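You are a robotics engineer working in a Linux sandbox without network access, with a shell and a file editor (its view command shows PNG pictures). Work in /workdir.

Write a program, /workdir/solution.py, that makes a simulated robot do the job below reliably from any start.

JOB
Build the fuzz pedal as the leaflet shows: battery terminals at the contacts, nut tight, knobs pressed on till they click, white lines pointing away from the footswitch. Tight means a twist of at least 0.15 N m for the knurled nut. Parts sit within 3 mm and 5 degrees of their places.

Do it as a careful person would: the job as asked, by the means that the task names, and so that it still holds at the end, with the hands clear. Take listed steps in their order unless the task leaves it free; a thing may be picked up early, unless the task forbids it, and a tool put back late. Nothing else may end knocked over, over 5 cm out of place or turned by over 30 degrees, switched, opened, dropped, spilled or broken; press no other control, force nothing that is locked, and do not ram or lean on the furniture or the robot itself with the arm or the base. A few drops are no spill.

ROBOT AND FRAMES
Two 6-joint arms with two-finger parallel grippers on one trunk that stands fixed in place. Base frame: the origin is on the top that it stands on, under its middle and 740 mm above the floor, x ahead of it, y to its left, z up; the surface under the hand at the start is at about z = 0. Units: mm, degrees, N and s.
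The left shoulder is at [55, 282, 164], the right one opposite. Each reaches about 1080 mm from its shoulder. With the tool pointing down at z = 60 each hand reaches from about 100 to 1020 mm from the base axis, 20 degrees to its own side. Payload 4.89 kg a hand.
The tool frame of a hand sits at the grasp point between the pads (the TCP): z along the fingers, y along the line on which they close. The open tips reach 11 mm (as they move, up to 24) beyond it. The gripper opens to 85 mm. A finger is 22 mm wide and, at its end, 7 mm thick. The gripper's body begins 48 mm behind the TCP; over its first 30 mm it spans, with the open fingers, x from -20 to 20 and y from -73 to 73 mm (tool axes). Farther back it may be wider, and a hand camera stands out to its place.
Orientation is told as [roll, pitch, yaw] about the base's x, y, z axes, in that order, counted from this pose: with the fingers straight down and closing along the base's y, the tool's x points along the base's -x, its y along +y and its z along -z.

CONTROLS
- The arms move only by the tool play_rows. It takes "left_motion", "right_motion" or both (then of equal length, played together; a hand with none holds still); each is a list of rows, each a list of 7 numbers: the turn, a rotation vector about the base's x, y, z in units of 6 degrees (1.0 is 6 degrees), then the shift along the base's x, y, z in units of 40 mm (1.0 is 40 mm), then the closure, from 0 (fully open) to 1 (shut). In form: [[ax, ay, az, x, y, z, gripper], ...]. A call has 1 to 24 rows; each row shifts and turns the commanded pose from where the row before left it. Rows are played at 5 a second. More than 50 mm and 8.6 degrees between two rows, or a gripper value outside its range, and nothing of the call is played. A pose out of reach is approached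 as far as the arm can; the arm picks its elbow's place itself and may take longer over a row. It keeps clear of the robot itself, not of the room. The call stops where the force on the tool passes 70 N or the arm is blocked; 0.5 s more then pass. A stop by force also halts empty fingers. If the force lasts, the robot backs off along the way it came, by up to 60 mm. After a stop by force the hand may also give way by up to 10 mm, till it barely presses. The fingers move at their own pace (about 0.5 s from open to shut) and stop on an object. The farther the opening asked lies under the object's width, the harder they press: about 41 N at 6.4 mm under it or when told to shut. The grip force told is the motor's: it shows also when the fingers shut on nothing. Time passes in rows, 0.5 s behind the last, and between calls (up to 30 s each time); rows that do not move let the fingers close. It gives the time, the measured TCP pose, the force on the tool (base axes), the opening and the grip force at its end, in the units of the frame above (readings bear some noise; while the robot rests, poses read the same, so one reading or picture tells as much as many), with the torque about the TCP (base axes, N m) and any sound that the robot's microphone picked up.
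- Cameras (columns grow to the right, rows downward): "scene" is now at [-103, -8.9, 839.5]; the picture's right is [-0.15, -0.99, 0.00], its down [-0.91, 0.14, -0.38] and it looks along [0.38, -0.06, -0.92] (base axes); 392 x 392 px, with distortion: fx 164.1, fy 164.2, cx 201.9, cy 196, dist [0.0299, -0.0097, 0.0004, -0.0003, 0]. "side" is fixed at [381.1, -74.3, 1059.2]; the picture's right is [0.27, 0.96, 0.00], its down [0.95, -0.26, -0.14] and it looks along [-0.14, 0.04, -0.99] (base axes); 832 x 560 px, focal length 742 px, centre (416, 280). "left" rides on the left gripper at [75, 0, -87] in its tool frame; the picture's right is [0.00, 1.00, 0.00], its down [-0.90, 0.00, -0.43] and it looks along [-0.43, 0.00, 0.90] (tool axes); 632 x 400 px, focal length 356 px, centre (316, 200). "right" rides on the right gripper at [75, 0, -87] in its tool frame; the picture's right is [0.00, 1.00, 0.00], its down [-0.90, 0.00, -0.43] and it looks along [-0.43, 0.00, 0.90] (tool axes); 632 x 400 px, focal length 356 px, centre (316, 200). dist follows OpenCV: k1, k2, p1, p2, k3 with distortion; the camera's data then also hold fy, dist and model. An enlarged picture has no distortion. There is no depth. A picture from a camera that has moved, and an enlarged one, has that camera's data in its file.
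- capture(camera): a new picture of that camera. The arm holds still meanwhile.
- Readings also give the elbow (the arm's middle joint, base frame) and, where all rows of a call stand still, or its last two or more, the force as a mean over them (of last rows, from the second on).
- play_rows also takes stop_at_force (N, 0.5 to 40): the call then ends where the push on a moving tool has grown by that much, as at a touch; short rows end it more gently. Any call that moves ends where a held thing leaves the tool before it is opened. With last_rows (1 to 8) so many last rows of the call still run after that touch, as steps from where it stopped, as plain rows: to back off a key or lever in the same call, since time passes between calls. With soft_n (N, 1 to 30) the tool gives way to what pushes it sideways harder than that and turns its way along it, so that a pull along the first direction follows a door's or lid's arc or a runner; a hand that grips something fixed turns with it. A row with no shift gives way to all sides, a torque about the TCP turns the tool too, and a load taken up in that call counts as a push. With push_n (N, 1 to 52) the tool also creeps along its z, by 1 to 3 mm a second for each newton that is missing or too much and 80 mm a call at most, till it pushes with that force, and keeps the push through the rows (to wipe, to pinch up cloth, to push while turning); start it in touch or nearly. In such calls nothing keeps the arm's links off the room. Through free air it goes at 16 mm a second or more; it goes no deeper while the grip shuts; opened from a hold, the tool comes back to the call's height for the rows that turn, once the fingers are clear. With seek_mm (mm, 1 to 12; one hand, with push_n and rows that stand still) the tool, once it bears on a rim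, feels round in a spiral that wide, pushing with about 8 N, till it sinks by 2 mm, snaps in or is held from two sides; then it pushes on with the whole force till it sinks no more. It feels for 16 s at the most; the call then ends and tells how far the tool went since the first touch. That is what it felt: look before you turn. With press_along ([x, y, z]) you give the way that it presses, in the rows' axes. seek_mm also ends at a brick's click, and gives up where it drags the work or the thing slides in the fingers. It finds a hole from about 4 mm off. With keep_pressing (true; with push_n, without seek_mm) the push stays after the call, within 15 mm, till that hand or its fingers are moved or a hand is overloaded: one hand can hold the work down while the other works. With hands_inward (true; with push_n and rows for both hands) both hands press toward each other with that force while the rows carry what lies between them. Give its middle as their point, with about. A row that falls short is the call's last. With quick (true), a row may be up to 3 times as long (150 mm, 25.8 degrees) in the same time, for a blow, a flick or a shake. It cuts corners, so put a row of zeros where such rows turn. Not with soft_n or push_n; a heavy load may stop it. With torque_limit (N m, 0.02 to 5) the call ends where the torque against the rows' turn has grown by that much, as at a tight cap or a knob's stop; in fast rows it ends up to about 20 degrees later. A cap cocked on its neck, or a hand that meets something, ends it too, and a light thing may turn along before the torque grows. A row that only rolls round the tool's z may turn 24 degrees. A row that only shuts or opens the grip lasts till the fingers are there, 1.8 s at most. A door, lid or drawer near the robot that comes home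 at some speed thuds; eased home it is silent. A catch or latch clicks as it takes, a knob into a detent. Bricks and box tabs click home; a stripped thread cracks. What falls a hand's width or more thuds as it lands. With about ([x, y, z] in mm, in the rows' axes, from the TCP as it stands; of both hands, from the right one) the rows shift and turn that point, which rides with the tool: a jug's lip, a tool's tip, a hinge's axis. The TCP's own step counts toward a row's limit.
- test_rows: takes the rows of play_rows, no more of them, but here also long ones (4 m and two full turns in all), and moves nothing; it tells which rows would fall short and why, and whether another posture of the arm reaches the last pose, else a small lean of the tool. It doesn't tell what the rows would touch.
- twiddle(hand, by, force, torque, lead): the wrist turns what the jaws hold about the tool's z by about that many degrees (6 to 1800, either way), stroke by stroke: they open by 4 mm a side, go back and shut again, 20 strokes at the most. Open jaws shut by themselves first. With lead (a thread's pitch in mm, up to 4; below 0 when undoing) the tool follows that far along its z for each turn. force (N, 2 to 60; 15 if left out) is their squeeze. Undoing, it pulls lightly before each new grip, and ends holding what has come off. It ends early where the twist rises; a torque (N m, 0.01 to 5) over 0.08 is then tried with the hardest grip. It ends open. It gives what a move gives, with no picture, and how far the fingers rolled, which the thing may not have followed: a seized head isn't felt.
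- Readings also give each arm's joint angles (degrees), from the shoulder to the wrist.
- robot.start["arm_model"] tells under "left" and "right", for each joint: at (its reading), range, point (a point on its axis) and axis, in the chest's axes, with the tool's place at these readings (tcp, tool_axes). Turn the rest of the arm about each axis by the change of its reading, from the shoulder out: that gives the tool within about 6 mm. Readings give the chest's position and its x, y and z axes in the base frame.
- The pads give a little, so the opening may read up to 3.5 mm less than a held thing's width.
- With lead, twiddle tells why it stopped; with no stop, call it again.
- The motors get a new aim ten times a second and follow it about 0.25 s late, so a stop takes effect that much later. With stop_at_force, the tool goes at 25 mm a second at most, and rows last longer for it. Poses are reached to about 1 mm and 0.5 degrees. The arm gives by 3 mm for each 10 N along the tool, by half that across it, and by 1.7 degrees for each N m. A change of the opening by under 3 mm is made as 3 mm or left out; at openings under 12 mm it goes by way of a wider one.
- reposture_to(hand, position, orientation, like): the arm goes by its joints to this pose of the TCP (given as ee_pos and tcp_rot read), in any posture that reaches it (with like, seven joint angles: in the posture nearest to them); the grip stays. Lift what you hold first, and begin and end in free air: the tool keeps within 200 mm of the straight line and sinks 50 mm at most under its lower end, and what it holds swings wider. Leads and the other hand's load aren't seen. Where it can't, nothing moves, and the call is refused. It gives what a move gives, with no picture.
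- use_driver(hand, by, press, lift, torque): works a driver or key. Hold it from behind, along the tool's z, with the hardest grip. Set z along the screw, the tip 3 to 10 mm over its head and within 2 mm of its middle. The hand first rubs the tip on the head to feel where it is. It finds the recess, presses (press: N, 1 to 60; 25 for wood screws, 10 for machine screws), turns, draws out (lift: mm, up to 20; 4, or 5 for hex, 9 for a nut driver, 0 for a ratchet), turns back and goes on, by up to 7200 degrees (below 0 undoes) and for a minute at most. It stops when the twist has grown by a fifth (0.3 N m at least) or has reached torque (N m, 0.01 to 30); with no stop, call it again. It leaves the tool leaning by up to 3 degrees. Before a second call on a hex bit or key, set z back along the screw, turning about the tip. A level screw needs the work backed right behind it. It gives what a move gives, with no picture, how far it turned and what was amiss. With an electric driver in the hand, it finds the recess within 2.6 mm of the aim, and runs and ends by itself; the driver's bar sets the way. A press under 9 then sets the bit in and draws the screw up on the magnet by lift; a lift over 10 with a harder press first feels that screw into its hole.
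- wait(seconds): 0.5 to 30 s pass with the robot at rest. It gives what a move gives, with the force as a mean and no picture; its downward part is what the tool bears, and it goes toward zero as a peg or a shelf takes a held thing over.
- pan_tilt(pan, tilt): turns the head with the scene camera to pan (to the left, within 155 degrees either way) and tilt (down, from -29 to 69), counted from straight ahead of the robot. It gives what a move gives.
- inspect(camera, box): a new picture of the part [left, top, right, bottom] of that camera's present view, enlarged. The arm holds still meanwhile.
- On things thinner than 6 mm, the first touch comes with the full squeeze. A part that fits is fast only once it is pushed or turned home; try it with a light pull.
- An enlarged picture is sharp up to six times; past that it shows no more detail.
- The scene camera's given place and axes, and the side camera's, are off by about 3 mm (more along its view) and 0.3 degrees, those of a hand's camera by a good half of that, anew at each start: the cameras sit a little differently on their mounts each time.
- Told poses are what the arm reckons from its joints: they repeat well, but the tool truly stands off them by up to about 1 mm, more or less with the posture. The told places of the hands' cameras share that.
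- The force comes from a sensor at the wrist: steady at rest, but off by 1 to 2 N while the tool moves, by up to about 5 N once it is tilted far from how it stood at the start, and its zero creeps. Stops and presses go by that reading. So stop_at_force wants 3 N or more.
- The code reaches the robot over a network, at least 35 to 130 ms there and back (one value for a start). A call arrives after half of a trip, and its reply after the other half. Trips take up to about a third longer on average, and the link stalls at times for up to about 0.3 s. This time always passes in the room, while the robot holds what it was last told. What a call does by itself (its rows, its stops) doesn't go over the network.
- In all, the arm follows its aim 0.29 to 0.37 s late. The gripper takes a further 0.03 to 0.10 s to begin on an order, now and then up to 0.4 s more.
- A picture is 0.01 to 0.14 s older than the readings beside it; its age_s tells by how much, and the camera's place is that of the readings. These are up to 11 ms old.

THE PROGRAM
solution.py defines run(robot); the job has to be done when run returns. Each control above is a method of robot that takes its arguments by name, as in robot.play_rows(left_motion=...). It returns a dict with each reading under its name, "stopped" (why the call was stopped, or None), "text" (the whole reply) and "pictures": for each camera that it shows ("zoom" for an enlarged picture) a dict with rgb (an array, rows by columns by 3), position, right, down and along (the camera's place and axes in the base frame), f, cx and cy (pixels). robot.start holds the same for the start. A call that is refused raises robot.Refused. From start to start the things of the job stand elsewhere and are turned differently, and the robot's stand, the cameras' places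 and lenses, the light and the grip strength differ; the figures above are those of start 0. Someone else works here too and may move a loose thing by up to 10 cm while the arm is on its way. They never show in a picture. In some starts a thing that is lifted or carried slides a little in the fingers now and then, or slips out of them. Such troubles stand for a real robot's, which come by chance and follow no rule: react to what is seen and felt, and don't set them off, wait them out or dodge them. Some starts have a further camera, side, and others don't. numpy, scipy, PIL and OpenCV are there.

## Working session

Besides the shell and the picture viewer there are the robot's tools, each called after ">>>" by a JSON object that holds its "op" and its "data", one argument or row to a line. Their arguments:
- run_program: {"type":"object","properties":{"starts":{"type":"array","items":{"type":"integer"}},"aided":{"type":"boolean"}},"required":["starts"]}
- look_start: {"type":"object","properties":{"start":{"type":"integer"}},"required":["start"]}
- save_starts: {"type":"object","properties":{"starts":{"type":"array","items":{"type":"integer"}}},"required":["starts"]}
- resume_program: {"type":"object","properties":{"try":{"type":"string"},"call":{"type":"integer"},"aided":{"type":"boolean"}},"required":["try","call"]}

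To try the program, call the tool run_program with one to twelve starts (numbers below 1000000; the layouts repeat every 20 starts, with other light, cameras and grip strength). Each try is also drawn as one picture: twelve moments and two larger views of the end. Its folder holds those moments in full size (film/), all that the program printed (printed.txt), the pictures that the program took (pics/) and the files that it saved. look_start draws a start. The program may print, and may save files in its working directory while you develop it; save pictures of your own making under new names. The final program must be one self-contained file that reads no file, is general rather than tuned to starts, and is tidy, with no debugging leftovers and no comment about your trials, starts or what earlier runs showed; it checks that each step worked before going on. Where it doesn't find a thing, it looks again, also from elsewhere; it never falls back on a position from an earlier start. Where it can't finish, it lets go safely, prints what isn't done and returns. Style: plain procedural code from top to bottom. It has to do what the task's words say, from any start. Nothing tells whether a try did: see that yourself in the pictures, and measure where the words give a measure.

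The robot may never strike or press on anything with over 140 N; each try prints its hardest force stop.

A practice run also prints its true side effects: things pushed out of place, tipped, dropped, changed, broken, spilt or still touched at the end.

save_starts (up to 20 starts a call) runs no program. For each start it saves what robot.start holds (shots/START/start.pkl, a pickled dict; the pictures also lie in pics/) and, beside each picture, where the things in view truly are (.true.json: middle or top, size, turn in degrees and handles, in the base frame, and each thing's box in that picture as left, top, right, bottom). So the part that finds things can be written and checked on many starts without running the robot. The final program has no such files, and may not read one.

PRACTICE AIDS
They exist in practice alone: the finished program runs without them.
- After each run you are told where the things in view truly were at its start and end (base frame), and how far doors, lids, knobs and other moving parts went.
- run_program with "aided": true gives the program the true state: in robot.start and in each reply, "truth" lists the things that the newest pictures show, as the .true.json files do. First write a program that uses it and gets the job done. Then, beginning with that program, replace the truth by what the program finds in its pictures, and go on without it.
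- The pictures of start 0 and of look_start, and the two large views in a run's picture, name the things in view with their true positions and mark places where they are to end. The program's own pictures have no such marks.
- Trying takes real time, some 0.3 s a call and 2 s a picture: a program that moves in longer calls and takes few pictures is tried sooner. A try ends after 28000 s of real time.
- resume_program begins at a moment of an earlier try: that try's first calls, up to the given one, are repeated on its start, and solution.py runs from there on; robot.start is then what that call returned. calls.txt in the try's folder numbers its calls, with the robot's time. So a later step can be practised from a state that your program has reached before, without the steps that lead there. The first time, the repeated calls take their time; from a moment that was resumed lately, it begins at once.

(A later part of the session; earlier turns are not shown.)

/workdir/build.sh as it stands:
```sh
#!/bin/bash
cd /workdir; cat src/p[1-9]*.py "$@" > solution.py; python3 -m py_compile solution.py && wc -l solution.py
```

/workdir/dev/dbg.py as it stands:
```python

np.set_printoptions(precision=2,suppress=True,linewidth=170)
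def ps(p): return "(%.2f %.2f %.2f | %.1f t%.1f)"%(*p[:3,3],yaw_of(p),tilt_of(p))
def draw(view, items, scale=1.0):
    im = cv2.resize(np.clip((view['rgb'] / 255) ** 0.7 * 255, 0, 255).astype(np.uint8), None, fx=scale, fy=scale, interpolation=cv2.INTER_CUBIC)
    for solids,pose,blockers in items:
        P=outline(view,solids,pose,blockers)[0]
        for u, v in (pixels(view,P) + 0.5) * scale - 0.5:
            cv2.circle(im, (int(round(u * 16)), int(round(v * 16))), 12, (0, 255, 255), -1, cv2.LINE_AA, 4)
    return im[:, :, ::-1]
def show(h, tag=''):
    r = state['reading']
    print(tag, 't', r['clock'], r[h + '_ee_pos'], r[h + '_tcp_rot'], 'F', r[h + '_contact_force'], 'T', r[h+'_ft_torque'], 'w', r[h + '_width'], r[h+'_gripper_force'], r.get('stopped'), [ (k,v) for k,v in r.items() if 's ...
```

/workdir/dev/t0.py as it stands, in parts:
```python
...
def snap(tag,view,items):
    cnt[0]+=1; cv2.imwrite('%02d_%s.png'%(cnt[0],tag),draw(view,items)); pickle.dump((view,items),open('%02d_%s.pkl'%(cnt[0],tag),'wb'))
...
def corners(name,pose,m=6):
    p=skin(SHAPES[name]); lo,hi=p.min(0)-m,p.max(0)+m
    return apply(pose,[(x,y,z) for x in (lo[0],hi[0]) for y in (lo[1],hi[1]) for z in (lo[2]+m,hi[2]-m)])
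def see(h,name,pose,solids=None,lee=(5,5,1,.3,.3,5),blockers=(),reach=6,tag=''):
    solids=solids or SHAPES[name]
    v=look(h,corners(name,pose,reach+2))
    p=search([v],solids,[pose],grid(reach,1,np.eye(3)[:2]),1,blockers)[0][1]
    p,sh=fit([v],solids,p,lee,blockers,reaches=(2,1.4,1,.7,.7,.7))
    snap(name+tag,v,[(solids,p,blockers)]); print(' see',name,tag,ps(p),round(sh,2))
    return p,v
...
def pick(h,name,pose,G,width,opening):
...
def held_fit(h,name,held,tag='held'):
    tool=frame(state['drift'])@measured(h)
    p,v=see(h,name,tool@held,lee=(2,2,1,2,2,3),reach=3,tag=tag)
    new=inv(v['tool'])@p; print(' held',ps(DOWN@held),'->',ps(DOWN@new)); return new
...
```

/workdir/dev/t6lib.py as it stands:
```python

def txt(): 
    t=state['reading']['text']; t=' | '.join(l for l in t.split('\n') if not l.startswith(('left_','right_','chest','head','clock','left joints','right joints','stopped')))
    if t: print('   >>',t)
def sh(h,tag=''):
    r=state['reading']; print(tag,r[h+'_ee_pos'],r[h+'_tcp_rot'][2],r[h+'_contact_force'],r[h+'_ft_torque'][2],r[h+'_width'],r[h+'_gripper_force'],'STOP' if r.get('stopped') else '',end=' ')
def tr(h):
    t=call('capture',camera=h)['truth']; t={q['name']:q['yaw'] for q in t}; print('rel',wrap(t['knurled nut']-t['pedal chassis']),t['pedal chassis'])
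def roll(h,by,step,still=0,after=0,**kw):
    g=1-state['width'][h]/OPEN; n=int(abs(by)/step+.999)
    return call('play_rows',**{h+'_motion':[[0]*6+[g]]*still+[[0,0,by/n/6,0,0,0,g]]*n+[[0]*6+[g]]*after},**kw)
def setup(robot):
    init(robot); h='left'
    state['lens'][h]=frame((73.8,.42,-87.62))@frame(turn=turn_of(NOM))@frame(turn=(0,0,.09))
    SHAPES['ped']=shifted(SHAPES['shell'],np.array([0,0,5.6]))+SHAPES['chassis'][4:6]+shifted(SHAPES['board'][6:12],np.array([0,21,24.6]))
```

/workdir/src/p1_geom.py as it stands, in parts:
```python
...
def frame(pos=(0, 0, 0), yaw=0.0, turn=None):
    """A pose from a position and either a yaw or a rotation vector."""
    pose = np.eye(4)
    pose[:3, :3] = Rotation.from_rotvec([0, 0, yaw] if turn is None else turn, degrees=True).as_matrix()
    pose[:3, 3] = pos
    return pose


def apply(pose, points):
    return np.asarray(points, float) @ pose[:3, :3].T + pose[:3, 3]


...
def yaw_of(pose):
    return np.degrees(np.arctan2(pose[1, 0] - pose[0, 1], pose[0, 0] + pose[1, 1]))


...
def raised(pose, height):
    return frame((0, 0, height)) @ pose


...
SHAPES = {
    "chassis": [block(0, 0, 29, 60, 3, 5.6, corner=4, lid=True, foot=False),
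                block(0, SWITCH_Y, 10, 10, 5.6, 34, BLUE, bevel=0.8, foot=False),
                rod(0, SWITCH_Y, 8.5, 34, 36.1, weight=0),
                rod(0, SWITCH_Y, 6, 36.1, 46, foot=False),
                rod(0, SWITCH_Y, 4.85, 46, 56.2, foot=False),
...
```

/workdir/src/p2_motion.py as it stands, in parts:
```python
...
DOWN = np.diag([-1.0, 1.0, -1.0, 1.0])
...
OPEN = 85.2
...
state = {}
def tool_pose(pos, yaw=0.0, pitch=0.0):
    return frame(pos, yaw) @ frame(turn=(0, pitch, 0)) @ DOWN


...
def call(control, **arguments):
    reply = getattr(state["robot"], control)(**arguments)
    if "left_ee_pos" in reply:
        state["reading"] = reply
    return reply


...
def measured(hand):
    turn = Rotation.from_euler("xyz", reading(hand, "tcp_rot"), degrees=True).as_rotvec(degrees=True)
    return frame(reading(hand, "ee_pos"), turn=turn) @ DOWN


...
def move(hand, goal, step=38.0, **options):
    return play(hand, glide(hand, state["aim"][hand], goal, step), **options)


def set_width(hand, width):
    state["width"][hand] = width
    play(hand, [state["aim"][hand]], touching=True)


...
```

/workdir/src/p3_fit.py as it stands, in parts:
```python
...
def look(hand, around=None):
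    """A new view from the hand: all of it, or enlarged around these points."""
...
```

>>> {"op": "resume_program", "data": {
  "try": "018_start0",
  "call": 182,
  "aided": true
}}

```text
start 0: the program ran to its end; ended at 310 s after 83 calls; force stops 0; side effects: pedal shell is still touched; pedal nut is still touched; picture: runs/019_start0/film.png
truly, at the start (base frame, mm): pedal chassis middle [277.0, -37.0, 29.0], turned -11.0 degrees; block battery middle [227.0, 186.0, 9.0], turned 108.0 degrees; circuit board middle [384.0, 74.0, 15.0], turned -56.0 degrees; pedal shell middle [137.0, 34.0, 16.0], turned -29.0 degrees; knurled nut middle [404.0, 171.0, 5.0], turned 60.0 degrees; pointer knob middle [108.0, -238.0, 8.0], turned 43.0 degrees; pointer knob middle [210.0, -210.0, 8.0], turned 67.0 degrees; pointer knob middle [317.0, -127.0, 8.0], turned -83.0 degrees; pedal leaflet middle [564.0, -8.0, 133.0], turned -89.0 degrees; pickup leaflet middle [577.0, 610.0, 133.0], turned -90.0 degrees; pickup cover middle [328.0, 420.0, 10.0], turned -87.0 degrees; steel pole middle [243.0, 360.0, 17.0], turned -90.0 degrees; steel pole middle [243.0, 390.0, 17.0], turned -90.0 degrees
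truly, at the end (base frame, mm): pedal chassis middle [277.0, -36.0, 29.0], turned -11.0 degrees; circuit board middle [281.0, -15.0, 40.0], turned -11.0 degrees; pedal shell middle [278.0, -36.0, 22.0], turned -12.0 degrees; knurled nut middle [270.0, -73.0, 43.0], turned -71.0 degrees; pointer knob middle [108.0, -238.0, 8.0], turned 43.0 degrees; pointer knob middle [317.0, -127.0, 8.0], turned -83.0 degrees; board rest middle [253.0, 95.0, 8.0], turned -90.0 degrees; pedal leaflet middle [564.0, -8.0, 133.0], turned -89.0 degrees; pickup cover middle [328.0, 420.0, 10.0], turned -87.0 degrees; pole holder middle [223.0, 420.0, 7.0], turned -90.0 degrees
 [270.5, -72.6, 64.1] 79.1 [0.8, 0.8, -1.3] 0.0 24.1 40.2  
-38:0.09(-0) -40:0.13(-0) -43:0.17(1) -46:0.21(-0) -49:0.22(0) -52:0.22(2) -55:0.22(-0) -57:0.28(-1) -59:0.24(-1) -60:0.17(-1) -60:0.14(-0) -60:0.07(-0) -60:0.09(-0) -60:0.11(0)
 [270.6, -72.8, 64.0] 37.0 [2.2, -1.4, 0.0] 0.11 23.1 39.3  
-57:-0.22(-1) -54:-0.23(-0) -52:-0.20(-0) -48:-0.15(-1) -45:-0.10(0) -42:-0.10(-0) -39:-0.13(-0) -36:-0.10(1) -33:-0.10(-2) -30:-0.08(-1) -27:-0.08(-1) -24:-0.05(-1)
 [270.6, -72.4, 64.1] 73.0 [3.2, -0.3, -0.6] -0.05 23.1 38.6  
-26:0.05(7) -28:0.02(9) -31:0.06(12) -33:0.06(11) -35:0.12(12) -37:0.12(9) -40:0.13(7) -43:0.22(10) -46:0.26(12) -49:0.24(10) -51:0.16(6) -54:0.33(13) -57:0.25(9) -60:0.26(10)
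 [271.0, -72.5, 62.3] 31.6 [0.7, -3.6, 10.2] 0.26 23.1 38.2
```

```bash
cd /workdir
cat > dev/t6.py <<'E'
def run(robot):
    setup(robot); h='left'; state['width'][h]=14.5
    P=frame((279.3,-36,-0.4),-11.2)
    move(h,raised(state['aim'][h],25)); set_width(h,40); move(h,tool_pose(apply(P,(0,-38,100)),79))
    N,v=see(h,'nut',P@frame((0,-38,38.6)),lee=(3,3,.2,.1,.1,1))
    set_width(h,18); top=tool_pose(N[:3,3]+[0,0,9.2+24.2+1],79)
    for push,step,n in ((35,2,3),(50,2,4),(50,6,3),(52,14,2)):
        for k in range(n):
            move(h,raised(top,2)); move(h,top)
            r=roll(h,-step*12,step,6,3,push_n=push); sh(h,'%d %d'%(push,step)); tr(h)
            f=r['left_contact_force'][2]; call('play_rows',left_motion=[[0,0,0,0,0,(3+0.4*max(f,0))/40,1-state['width'][h]/OPEN]]); state['aim'][h]=measured(h)
    snap('top',look(h,corners('nut',N,20)),[])
E
./build.sh dev/dbg.py dev/t0.py dev/t6lib.py dev/t6.py
```

```text
690 solution.py
```

>>> {"op": "resume_program", "data": {
  "try": "016_start0",
  "call": 160,
  "aided": true
}}

```text
start 0: the program ran to its end; ended at 344 s after 68 calls; force stops 1, the hardest at 70 N; side effects: none; picture: runs/020_start0/film.png
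truly, at the start (base frame, mm): pedal chassis middle [277.0, -37.0, 29.0], turned -11.0 degrees; block battery middle [227.0, 186.0, 9.0], turned 108.0 degrees; circuit board middle [384.0, 74.0, 15.0], turned -56.0 degrees; pedal shell middle [137.0, 34.0, 16.0], turned -29.0 degrees; knurled nut middle [404.0, 171.0, 5.0], turned 60.0 degrees; pointer knob middle [108.0, -238.0, 8.0], turned 43.0 degrees; pointer knob middle [210.0, -210.0, 8.0], turned 67.0 degrees; pointer knob middle [317.0, -127.0, 8.0], turned -83.0 degrees; pedal leaflet middle [564.0, -8.0, 133.0], turned -89.0 degrees; pickup leaflet middle [577.0, 610.0, 133.0], turned -90.0 degrees; pickup cover middle [328.0, 420.0, 10.0], turned -87.0 degrees; steel pole middle [243.0, 360.0, 17.0], turned -90.0 degrees; steel pole middle [243.0, 390.0, 17.0], turned -90.0 degrees
truly, at the end (base frame, mm): pedal chassis middle [282.0, -38.0, 29.0], turned -11.0 degrees; circuit board middle [286.0, -17.0, 40.0], turned -12.0 degrees; pedal shell middle [283.0, -38.0, 22.0], turned -12.0 degrees; knurled nut middle [275.0, -75.0, 43.0], turned -69.0 degrees; pointer knob middle [108.0, -238.0, 8.0], turned 43.0 degrees; pointer knob middle [210.0, -210.0, 8.0], turned 67.0 degrees; pointer knob middle [317.0, -127.0, 8.0], turned -83.0 degrees; board rest middle [253.0, 95.0, 8.0], turned -90.0 degrees; pedal leaflet middle [564.0, -8.0, 133.0], turned -89.0 degrees; steel pole middle [243.0, 360.0, 17.0], turned -90.0 degrees
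 see nut  (271.37 -73.36 38.25 | -11.2 t0.0) 0.91
35 2 [270.8, -76.2, 71.5] 55.3 [-6.6, -2.1, 33.9] 0.1 15.6 4.1  rel -44.0 -11.0
35 2 [270.6, -77.1, 71.5] 55.4 [-7.3, -6.1, 32.7] 0.31 18.9 3.9  rel -45.0 -11.0
35 2 [270.8, -76.3, 71.7] 55.7 [-7.0, 0.4, 36.7] 0.3 14.8 4.1  rel -46.0 -11.0
50 2 [270.8, -76.8, 71.6] 55.6 [-9.5, 1.4, 50.9] 0.42 15.6 5.5  rel -49.0 -11.0
50 2 [271.2, -77.3, 71.5] 55.7 [-7.9, -3.4, 50.3] 0.31 16.8 5.8  rel -49.0 -11.0
50 2 [271.3, -76.3, 71.5] 55.6 [-9.9, 1.0, 50.7] 0.4 15.2 5.8  rel -50.0 -11.0
50 2 [271.8, -77.7, 71.5] 55.9 [-7.4, -2.9, 48.9] 0.42 15.6 2.4  rel -51.0 -11.0
50 6 [267.6, -75.4, 71.2] 7.8 [-18.9, 2.9, 49.1] 0.44 16.8 4.4  rel -53.0 -11.0
50 6 [268.6, -75.6, 71.4] 7.5 [-16.2, 2.6, 48.6] 0.37 16.4 4.1  rel -53.0 -11.0
50 6 [269.0, -75.5, 71.3] 7.7 [-14.8, 5.1, 50.0] 0.4 16.4 5.3  rel -54.0 -11.0
52 14 [273.1, -77.1, 71.3] -88.3 [-3.5, 1.0, 51.3] 0.3 17.9 5.2  rel -56.0 -11.0
52 14 [270.0, -74.7, 71.6] -19.6 [0.7, 0.4, 2.5] 0.0 17.6 0.1 STOP rel -58.0 -11.0
```

```bash
cd /workdir && cat > dev/t6.py <<'E'
def run(robot):
    setup(robot); h='left'; state['width'][h]=14.5
    P=frame((279.3,-36,-0.4),-11.2)
    move(h,raised(state['aim'][h],25)); set_width(h,40); move(h,tool_pose(apply(P,(0,-38,100)),79))
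    N,v=see(h,'nut',P@frame((0,-38,38.6)),lee=(3,3,.2,.1,.1,1))
    set_width(h,18); top=tool_pose(N[:3,3]+[0,0,9.2+24.2+1],79)
    move(h,raised(top,2)); move(h,top); g=1-18/OPEN
    for push in (20,30,40,48,48,48,48,48,48,48):
        e=(N[:3,3]-measured(h)[:3,3])*[1,1,0]
        r=call('play_rows',left_motion=[[0,0,0,*(e/3/40),g]]*3+[[0]*6+[g]]+[[0,0,-4/6,0,0,0,g]]*4+[[0]*6+[g]]*2,push_n=push); sh(h,'%d'%push); print(r['left_tcp_rot'][:2],r['left_ft_torque'][:2],end=' '); tr(h)
    f=r['left_contact_force'][2]; call('play_rows',left_motion=[[0,0,0,0,0,(3+0.4*max(f,0))/40/3,1-state['width'][h]/OPEN]]*3); state['aim'][h]=measured(h); sh(h); print()
    snap('top',look(h,corners('nut',N,20)),[])
E
./build.sh dev/dbg.py dev/t0.py dev/t6lib.py dev/t6.py
```

```text
690 solution.py
```

>>> {"op": "resume_program", "data": {
  "try": "016_start0",
  "call": 160,
  "aided": true
}}

```text
start 0: the program ran to its end; ended at 271 s after 31 calls; force stops 0; side effects: none; picture: runs/021_start0/film.png
truly, at the start (base frame, mm): pedal chassis middle [277.0, -37.0, 29.0], turned -11.0 degrees; block battery middle [227.0, 186.0, 9.0], turned 108.0 degrees; circuit board middle [384.0, 74.0, 15.0], turned -56.0 degrees; pedal shell middle [137.0, 34.0, 16.0], turned -29.0 degrees; knurled nut middle [404.0, 171.0, 5.0], turned 60.0 degrees; pointer knob middle [108.0, -238.0, 8.0], turned 43.0 degrees; pointer knob middle [210.0, -210.0, 8.0], turned 67.0 degrees; pointer knob middle [317.0, -127.0, 8.0], turned -83.0 degrees; pedal leaflet middle [564.0, -8.0, 133.0], turned -89.0 degrees; pickup leaflet middle [577.0, 610.0, 133.0], turned -90.0 degrees; pickup cover middle [328.0, 420.0, 10.0], turned -87.0 degrees; steel pole middle [243.0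, 360.0, 17.0], turned -90.0 degrees; steel pole middle [243.0, 390.0, 17.0], turned -90.0 degrees
truly, at the end (base frame, mm): pedal chassis middle [280.0, -36.0, 29.0], turned -11.0 degrees; circuit board middle [285.0, -16.0, 40.0], turned -11.0 degrees; pedal shell middle [281.0, -37.0, 22.0], turned -12.0 degrees; knurled nut middle [273.0, -74.0, 43.0], turned -63.0 degrees; pointer knob middle [108.0, -238.0, 8.0], turned 43.0 degrees; pointer knob middle [210.0, -210.0, 8.0], turned 67.0 degrees; pointer knob middle [317.0, -127.0, 8.0], turned -83.0 degrees; board rest middle [253.0, 95.0, 8.0], turned -90.0 degrees; pedal leaflet middle [564.0, -8.0, 133.0], turned -89.0 degrees; steel pole middle [243.0, 360.0, 17.0], turned -90.0 degrees
 see nut  (271.40 -73.33 38.25 | -11.2 t0.0) 0.91
20 [271.2, -75.3, 71.2] 63.1 [-3.7, -1.9, 21.0] 0.13 18.9 1.1  [0.1, 0.2] [0.13, 0.26] rel -37.0 -11.0
30 [270.3, -74.0, 71.4] 47.3 [-6.7, -4.4, 28.4] 0.17 18.5 2.1  [-0.2, 0.3] [0.13, 0.29] rel -43.0 -11.0
40 [270.0, -74.2, 71.4] 31.2 [-14.2, -4.1, 39.5] 0.26 18.9 2.7  [-0.2, 0.3] [0.22, 0.43] rel -47.0 -11.0
48 [271.4, -73.1, 71.6] 15.5 [-15.6, -2.3, 47.1] 0.39 14.8 2.5  [-0.3, 0.3] [0.28, 0.37] rel -49.0 -11.0
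48 [272.2, -72.1, 71.5] -0.6 [-14.1, 1.5, 47.9] 0.33 14.4 2.4  [-0.3, 0.2] [0.15, 0.31] rel -51.0 -11.0
48 [272.8, -72.2, 71.4] -16.4 [-9.2, 3.6, 48.3] 0.28 15.6 2.9  [-0.3, 0.0] [0.23, 0.27] rel -51.0 -11.0
48 [272.2, -73.6, 71.6] -32.3 [-5.8, 6.2, 47.1] 0.42 15.6 3.4  [0.3, -0.5] [0.4, 0.1] rel -52.0 -11.0
48 [272.0, -73.7, 71.6] -48.3 [-5.3, 6.1, 47.2] 0.39 15.6 3.0  [0.1, -0.5] [0.33, 0.11] rel -52.0 -11.0
48 [272.4, -74.1, 71.5] -56.0 [-0.5, -1.1, 1.9] -0.01 17.6 0.0 STOP [-0.3, -0.3] [0.13, -0.02] rel -52.0 -11.0
48 [272.4, -75.0, 71.2] -71.1 [-2.5, 4.7, 47.6] 0.35 17.6 5.2  [0.3, -0.5] [0.38, 0.24] rel -52.0 -11.0
 [271.1, -72.9, 72.6] -71.9 [0.3, -0.7, -0.1] 0.02 18.9 0.1
```

```bash
cd /workdir
tail -2 runs/021_start0/calls.txt; cat > dev/t6.py <<'E'
def run(robot):
    setup(robot); h='left'; state['width'][h]=18
    P=frame((281,-37,-0.4),-11.5)
    move(h,raised(state['aim'][h],45)); set_width(h,40)
    for n,(kx,ky,kyaw,pot) in enumerate([(317,-127,-83,(0,8)),(210,-210,67,(15,38))]):
        K=frame((kx,ky,0),kyaw)
        move(h,tool_pose((kx,ky,110),kyaw-90)); v=look(h)
        t=[q for q in call('capture',camera=h)['truth'] if q['name']=='pointer knob']; q=min(t,key=lambda q:norm(np.array(q['centre'][:2])-[kx,ky])); K=frame((*q['centre'][:2],0),q['yaw'])
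        G=tool_pose((0,0,6+24.2),-90 if n else 90)
        held=pick(h,'knob',K,G,17,36); held=held_fit(h,'knob',held)
        T=P@frame((*pot,38.6))@inv(held)
        move(h,P@frame((0,25*(-1 if not n else 1)+10,130))@frame(yaw=yaw_of(inv(P)@T@DOWN))@DOWN); P,v=see(h,'ped',P,blockers=[(SHAPES['knob'],measured(h)@held)])
        T=P@frame((*pot,38.6))@inv(held); print('T',ps(T@DOWN))
        move(h,raised(T,40)); move(h,raised(T,18)); snap('above',look(h,corners('knob',measured(h)@held,25)),[(SHAPES['ped'],P,()),(SHAPES['knob'],measured(h)@held,())])
        out=[]
        for i in range(20):
            r=call('play_rows',left_motion=[[0,0,0,0,0,-1/40,1-9/OPEN]]+[[0]*6+[1-9/OPEN]]*2); out.append('%.1f:%.0f'%((measured(h)@held)[2,3],r['left_contact_force'][2])); txt()
            if r['left_contact_force'][2]>17: break
        print(' '.join(out)); state['aim'][h]=measured(h)
        snap('on',look(h,corners('knob',measured(h)@held,25)),[(SHAPES['ped'],P,()),(SHAPES['knob'],measured(h)@held,())])
        call('play_rows',left_motion=[[0,0,0,0,0,.4*r['left_contact_force'][2]/40,1-9/OPEN]]); state['aim'][h]=measured(h)
        set_width(h,26); move(h,raised(state['aim'][h],25)); set_width(h,0)
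        move(h,raised(state['aim'][h],-25),step=2,stop_at_force=4); out=[]
        for i in range(14):
            r=call('play_rows',left_motion=[[0,0,0,0,0,-1.5/40,1]]+[[0]*6+[1]]*2); out.append('%.1f:%.0f'%(measured(h)[2,3]-23.6-16.5,r['left_contact_force'][2])); txt()
            if r['left_contact_force'][2]>38: break
        print(' '.join(out)); call('play_rows',left_motion=[[0,0,0,0,0,.5,1]]*3); state['aim'][h]=measured(h); set_width(h,40)
        snap('done',look(h,corners('ped',P)),[])
E
./build.sh dev/dbg.py dev/t0.py dev/t6lib.py dev/t6.py
```

```text
190 270.8 s play_rows
191 270.9 s inspect
706 solution.py
```

>>> {"op": "resume_program", "data": {
  "try": "021_start0",
  "call": 190,
  "aided": true
}}

```text
start 0: the program ran to its end; ended at 414 s after 123 calls; force stops 0; side effects: none; picture: runs/022_start0/film.png
truly, at the start (base frame, mm): pedal chassis middle [277.0, -37.0, 29.0], turned -11.0 degrees; block battery middle [227.0, 186.0, 9.0], turned 108.0 degrees; circuit board middle [384.0, 74.0, 15.0], turned -56.0 degrees; pedal shell middle [137.0, 34.0, 16.0], turned -29.0 degrees; knurled nut middle [404.0, 171.0, 5.0], turned 60.0 degrees; pointer knob middle [108.0, -238.0, 8.0], turned 43.0 degrees; pointer knob middle [210.0, -210.0, 8.0], turned 67.0 degrees; pointer knob middle [317.0, -127.0, 8.0], turned -83.0 degrees; pedal leaflet middle [564.0, -8.0, 133.0], turned -89.0 degrees; pickup leaflet middle [577.0, 610.0, 133.0], turned -90.0 degrees; pickup cover middle [328.0, 420.0, 10.0], turned -87.0 degrees; steel pole middle [243.0, 360.0, 17.0], turned -90.0 degrees; steel pole middle [243.0, 390.0, 17.0], turned -90.0 degrees
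truly, at the end (base frame, mm): pedal chassis middle [281.0, -38.0, 29.0], turned -12.0 degrees; circuit board middle [286.0, -17.0, 40.0], turned -12.0 degrees; pedal shell middle [282.0, -38.0, 22.0], turned -12.0 degrees; knurled nut middle [274.0, -75.0, 43.0], turned -64.0 degrees; pointer knob middle [108.0, -238.0, 8.0], turned 43.0 degrees; pointer knob middle [304.0, -3.0, 50.0], turned -12.0 degrees; pointer knob middle [283.0, -30.0, 50.0], turned -12.0 degrees; board rest middle [253.0, 95.0, 8.0], turned -90.0 degrees; pedal leaflet middle [564.0, -8.0, 133.0], turned -89.0 degrees; steel pole middle [243.0, 360.0, 17.0], turned -90.0 degrees; steel pole middle [243.0, 390.0, 17.0], turned -90.0 degrees; steel pole middle [203.0, 390.0, 17.0], turned -90.0 degrees; pickup cover middle [328.0, 420.0, 10.0], turned -87.0 degrees; steel pole middle [243.0, 420.0, 17.0], turned -90.0 degrees; pole holder middle [223.0, 420.0, 7.0], turned -90.0 degrees; steel pole middle [203.0, 420.0, 17.0], turned -90.0 degrees
 see knob  (317.33 -127.46 -0.43 | -82.7 t0.0) 0.89
down t 288.2 [316.9, -127.8, 29.8] [-0.1, -0.1, 7.2] F [0.3, -0.5, 0.1] T [0.07, 0.05, 0.0] w 36.0 0.0 None []
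 see knob low (317.77 -127.28 -0.72 | -82.7 t0.0) 0.94
shut t 289.4 [316.9, -127.8, 29.8] [-0.1, -0.1, 7.2] F [0.2, -0.7, 0.2] T [0.1, 0.04, 0.0] w 16.8 26.0 None []
up t 290.7 [316.6, -127.5, 109.9] [-0.1, 0.0, 7.2] F [0.3, -0.4, -0.4] T [0.03, 0.06, 0.01] w 16.8 26.0 None []
 see knob held (317.60 -127.42 79.11 | -82.7 t0.6) 0.95
 held (0.87 0.46 -30.52 | -89.9 t0.1) -> (1.00 0.01 -30.79 | -89.9 t0.6)
 see ped  (281.01 -36.78 -0.36 | -11.7 t0.1) 0.77
T (282.17 -30.23 69.02 | 78.1 t0.7)
54.8:0 53.7:0 52.8:0 52.8:0 51.5:2 50.4:1 49.3:0 48.3:0 47.7:0 46.7:1 45.4:0 44.6:0 43.3:0 42.4:0 41.7:2 41.6:3 41.6:6 41.5:8 41.4:11 41.4:13
   >> heard: snap
43.0:3 42.7:8 42.6:10 42.3:15 41.4:16 41.3:18 41.3:24 41.2:26 41.2:31 41.1:34 41.1:39
 see knob  (209.80 -210.20 -0.77 | 66.6 t0.0) 0.95
down t 355.1 [210.1, -210.0, 29.5] [0.1, 0.0, -23.3] F [0.0, -0.7, 0.1] T [0.1, -0.01, 0.01] w 36.0 0.1 None []
 see knob low (210.38 -210.08 -0.97 | 66.6 t0.0) 0.96
shut t 356.4 [210.1, -210.0, 29.5] [0.1, 0.0, -23.3] F [0.2, -0.4, 0.6] T [0.05, 0.04, 0.02] w 16.8 25.4 None []
up t 357.7 [210.1, -210.0, 110.0] [0.1, 0.0, -23.3] F [0.0, -0.6, -0.6] T [0.09, 0.01, 0.01] w 16.8 25.4 None []
 see knob held (210.43 -210.12 79.35 | 66.6 t0.1) 0.95
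 held (0.29 -0.02 -30.47 | 89.9 t0.1) -> (0.35 -0.04 -30.65 | 89.9 t0.2)
 see ped  (281.18 -37.31 -0.22 | -12.0 t0.2) 0.69
T (303.50 -2.95 69.17 | -101.8 t0.4)
55.4:0 54.5:0 53.6:0 52.8:0 51.5:0 50.7:0 49.7:0 48.5:0 47.7:-0 46.6:-0 45.4:-0 44.5:-0 44.5:-0 42.6:-0 41.6:0 41.5:3 41.4:5 41.4:5 41.3:8 41.3:10
   >> heard: snap
42.9:3 42.6:7 42.5:10 42.4:13 41.3:15 41.3:18 41.2:22 41.1:25 41.0:30 41.0:33 41.2:38 41.1:40
```

```bash
cd /workdir && ls && cat src/p1_geom.py
```

```text
__pycache__
build.sh
dev
pics
runs
shots
solution.py
src
start0
"""Build the fuzz pedal: battery, circuit board, shell, knurled nut and three knobs.

The parts are found with the hand cameras, first by colour and then by fitting their outlines.
Lengths are in mm, angles in degrees, forces in N, and poses are 4 x 4 matrices. The pedal's own
frame has its origin under the middle of the chassis, y away from the footswitch and z up.
"""
import cv2
import numpy as np
from numpy.linalg import inv, norm
from scipy.spatial import cKDTree
from scipy.spatial.distance import cdist
from scipy.spatial.transform import Rotation


# ---------------------------------------------------------------------------------------------
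# Poses and solids
# ---------------------------------------------------------------------------------------------

RED, GREEN, BLUE, GOLD, PALE, DARK = np.array([(0.8, -0.45, -0.4), (-0.4, 0.8, -0.45), (-0.7, -0.5, 0.5),
                                               (0.7, 0.0, -0.7), (0.8, 0.55, 0.2), (-0.65, -0.65, -0.4)])


def frame(pos=(0, 0, 0), yaw=0.0, turn=None):
    """A pose from a position and either a yaw or a rotation vector."""
    pose = np.eye(4)
    pose[:3, :3] = Rotation.from_rotvec([0, 0, yaw] if turn is None else turn, degrees=True).as_matrix()
    pose[:3, 3] = pos
    return pose


def apply(pose, points):
    return np.asarray(points, float) @ pose[:3, :3].T + pose[:3, 3]


def turn_of(pose):
    return Rotation.from_matrix(pose[:3, :3]).as_rotvec(degrees=True)


def yaw_of(pose):
    return np.degrees(np.arctan2(pose[1, 0] - pose[0, 1], pose[0, 0] + pose[1, 1]))


def tilt_of(pose):
    return np.degrees(np.arccos(np.clip(pose[2, 2], -1, 1)))


def gap(a, b):
    """The distance and the angle between two poses."""
    return norm(a[:3, 3] - b[:3, 3]), norm(turn_of(inv(a) @ b))


def raised(pose, height):
    return frame((0, 0, height)) @ pose


def wrap(angle):
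    return (angle + 180) % 360 - 180


def block(x, y, hx, hy, z0, z1, tint=PALE, corner=0.0, bevel=0.0, weight=1.0, hole=False, lid=False, foot=True):
    """An upright prism over a rounded rectangle, or a hole of that shape.

    tint is the way in which its colour stands out, and its outline counts with that weight in a
    fit. With lid, the whole rim of its top shows in a picture; without foot, its lower rim does not.
    """
    corner = max(corner, bevel)
    count = int(corner * 1.6) + 2
    arc = (np.arange(count) + 0.5) / count * np.pi / 2
    spokes = np.c_[np.cos(arc), np.sin(arc)]
    rim, normals = [], []
    for quarter, (a, b) in enumerate([(hx, hy), (hy, hx)] * 2):
        turn = frame(yaw=90 * quarter)[:2, :2].T
        n = int(min(2 * (b - corner) / 0.9, 40))
        side = np.c_[np.full(n, a - bevel), ((np.arange(n) + 0.5) / max(n, 1) * 2 - 1) * (b - corner)]
        rim += [side @ turn, ([a - corner, b - corner] + (corner - bevel) * spokes) @ turn]
        normals += [np.tile([1.0, 0.0], (n, 1)) @ turn, spokes @ turn]
    normals = np.vstack(normals)
    return dict(mid=np.array([x, y, (z0 + z1) / 2]), half=np.array([hx, hy, (z1 - z0) / 2]), tint=tint, corner=corner,
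                bevel=bevel, weight=weight, hole=hole, lid=lid, foot=foot, rim=np.vstack(rim) + [x, y],
                normals=-normals if hole else normals, used=(np.abs(normals).max(1) > 0.9999) | (corner >= 1.5))


def rod(x, y, radius, z0, z1, tint=PALE, **looks):
    return block(x, y, radius, radius, z0, z1, tint, corner=radius, **looks)


def shifted(solids, by):
    return [dict(s, mid=s["mid"] + by, rim=s["rim"] + by[:2]) for s in solids]


def skin(solids):
    """Points over the sides of the solids, to keep clear of."""
    points = []
    for s in solids:
        if not s["hole"]:
            rim = (s["rim"] + s["bevel"] * s["normals"])[::2]
            for z in s["mid"][2] + s["half"][2] * np.linspace(1, -1, int(s["half"][2] / 4) + 2):
                points.append(np.c_[rim, np.full(len(rim), z)])
    return np.vstack(points)


# ---------------------------------------------------------------------------------------------
# The parts
# ---------------------------------------------------------------------------------------------

SWITCH_Y = -38.0
POTS = [(0, -13), (-15, 17), (15, 17)]

SHAPES = {
    "chassis": [block(0, 0, 29, 60, 3, 5.6, corner=4, lid=True, foot=False),
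                block(0, SWITCH_Y, 10, 10, 5.6, 34, BLUE, bevel=0.8, foot=False),
                rod(0, SWITCH_Y, 8.5, 34, 36.1, weight=0),
                rod(0, SWITCH_Y, 6, 36.1, 46, foot=False),
                rod(0, SWITCH_Y, 4.85, 46, 56.2, foot=False),
                rod(0, SWITCH_Y, 4, 56.2, 58, weight=0),
                block(0, -6.9, 14, 1.2, 5.6, 14.7, DARK),
                block(0, 48.9, 14, 1.2, 5.6, 14.7, DARK, weight=0.3),
                *[block(x, y, 1.2, 6.8, 5.6, 14.7, DARK) for x in (-15.2, 15.2) for y in (-1.3, 43.3)],
                *[rod(x, y, 2.86, 5.6, 24.6, GOLD, foot=False) for x in (-20, 20) for y in (-7, 49)],
                *[rod(x, y, 1.6, 24.6, 29.9, GOLD, foot=False) for x, y in ((-20, -7), (20, 49))]],
    "battery": [block(0, -7.27, 13.25, 16.97, 0, 17.2, DARK, bevel=1),
                block(0, 16.97, 13.25, 7.27, 0, 17.2, bevel=1),
                *[block(x, 25.5, 3.6, 1.25, 5, 12, weight=0) for x in (-6.4, 6.4)]],
    "board": [block(0, 0, 25, 33, 0, 1.6, GREEN, corner=2, lid=True, foot=False),
              *[rod(x, y, 2, 0, 1.6, -GREEN, hole=True, lid=True, foot=False) for x, y in ((-20, -28), (20, 28))],
              *[rod(x, y, 8, 1.6, 10.6, lid=True, foot=False) for x, y in POTS],
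              *[rod(x, y, 3, 10.6, 27.6, foot=False) for x, y in POTS],
              *[rod(x, y, 2.4, 27.6, 29.2, weight=0) for x, y in POTS],
              *[block(x, y, 3.5, 4.5, 1.6, 6.6, tint, bevel=0.6)
                for x, y, tint in ((-17, -4, RED), (17, -4, GOLD), (17, -18, DARK))]],
    "shell": [block(0, 0, 29, 60, 0, 33, RED, corner=4, bevel=0.3, foot=False),
              rod(0, SWITCH_Y, 6.5, 30.5, 33, -RED, hole=True),
              *[rod(x, y + 21, 3.8, 30.5, 33, -RED, hole=True) for x, y in POTS]],
    "nut": [rod(0, 0, 11.65, 0, 9.2, lid=True, foot=False),
            rod(0, 0, 6.7, 8.7, 9.2, DARK, hole=True, lid=True, foot=False)],
    "knob": [rod(0, 0, 8.5, 0, 16.2, DARK, bevel=1),
             block(0, 3.8, 0.95, 3.8, 16.1, 16.4, lid=True, foot=False, weight=3)],
}
```

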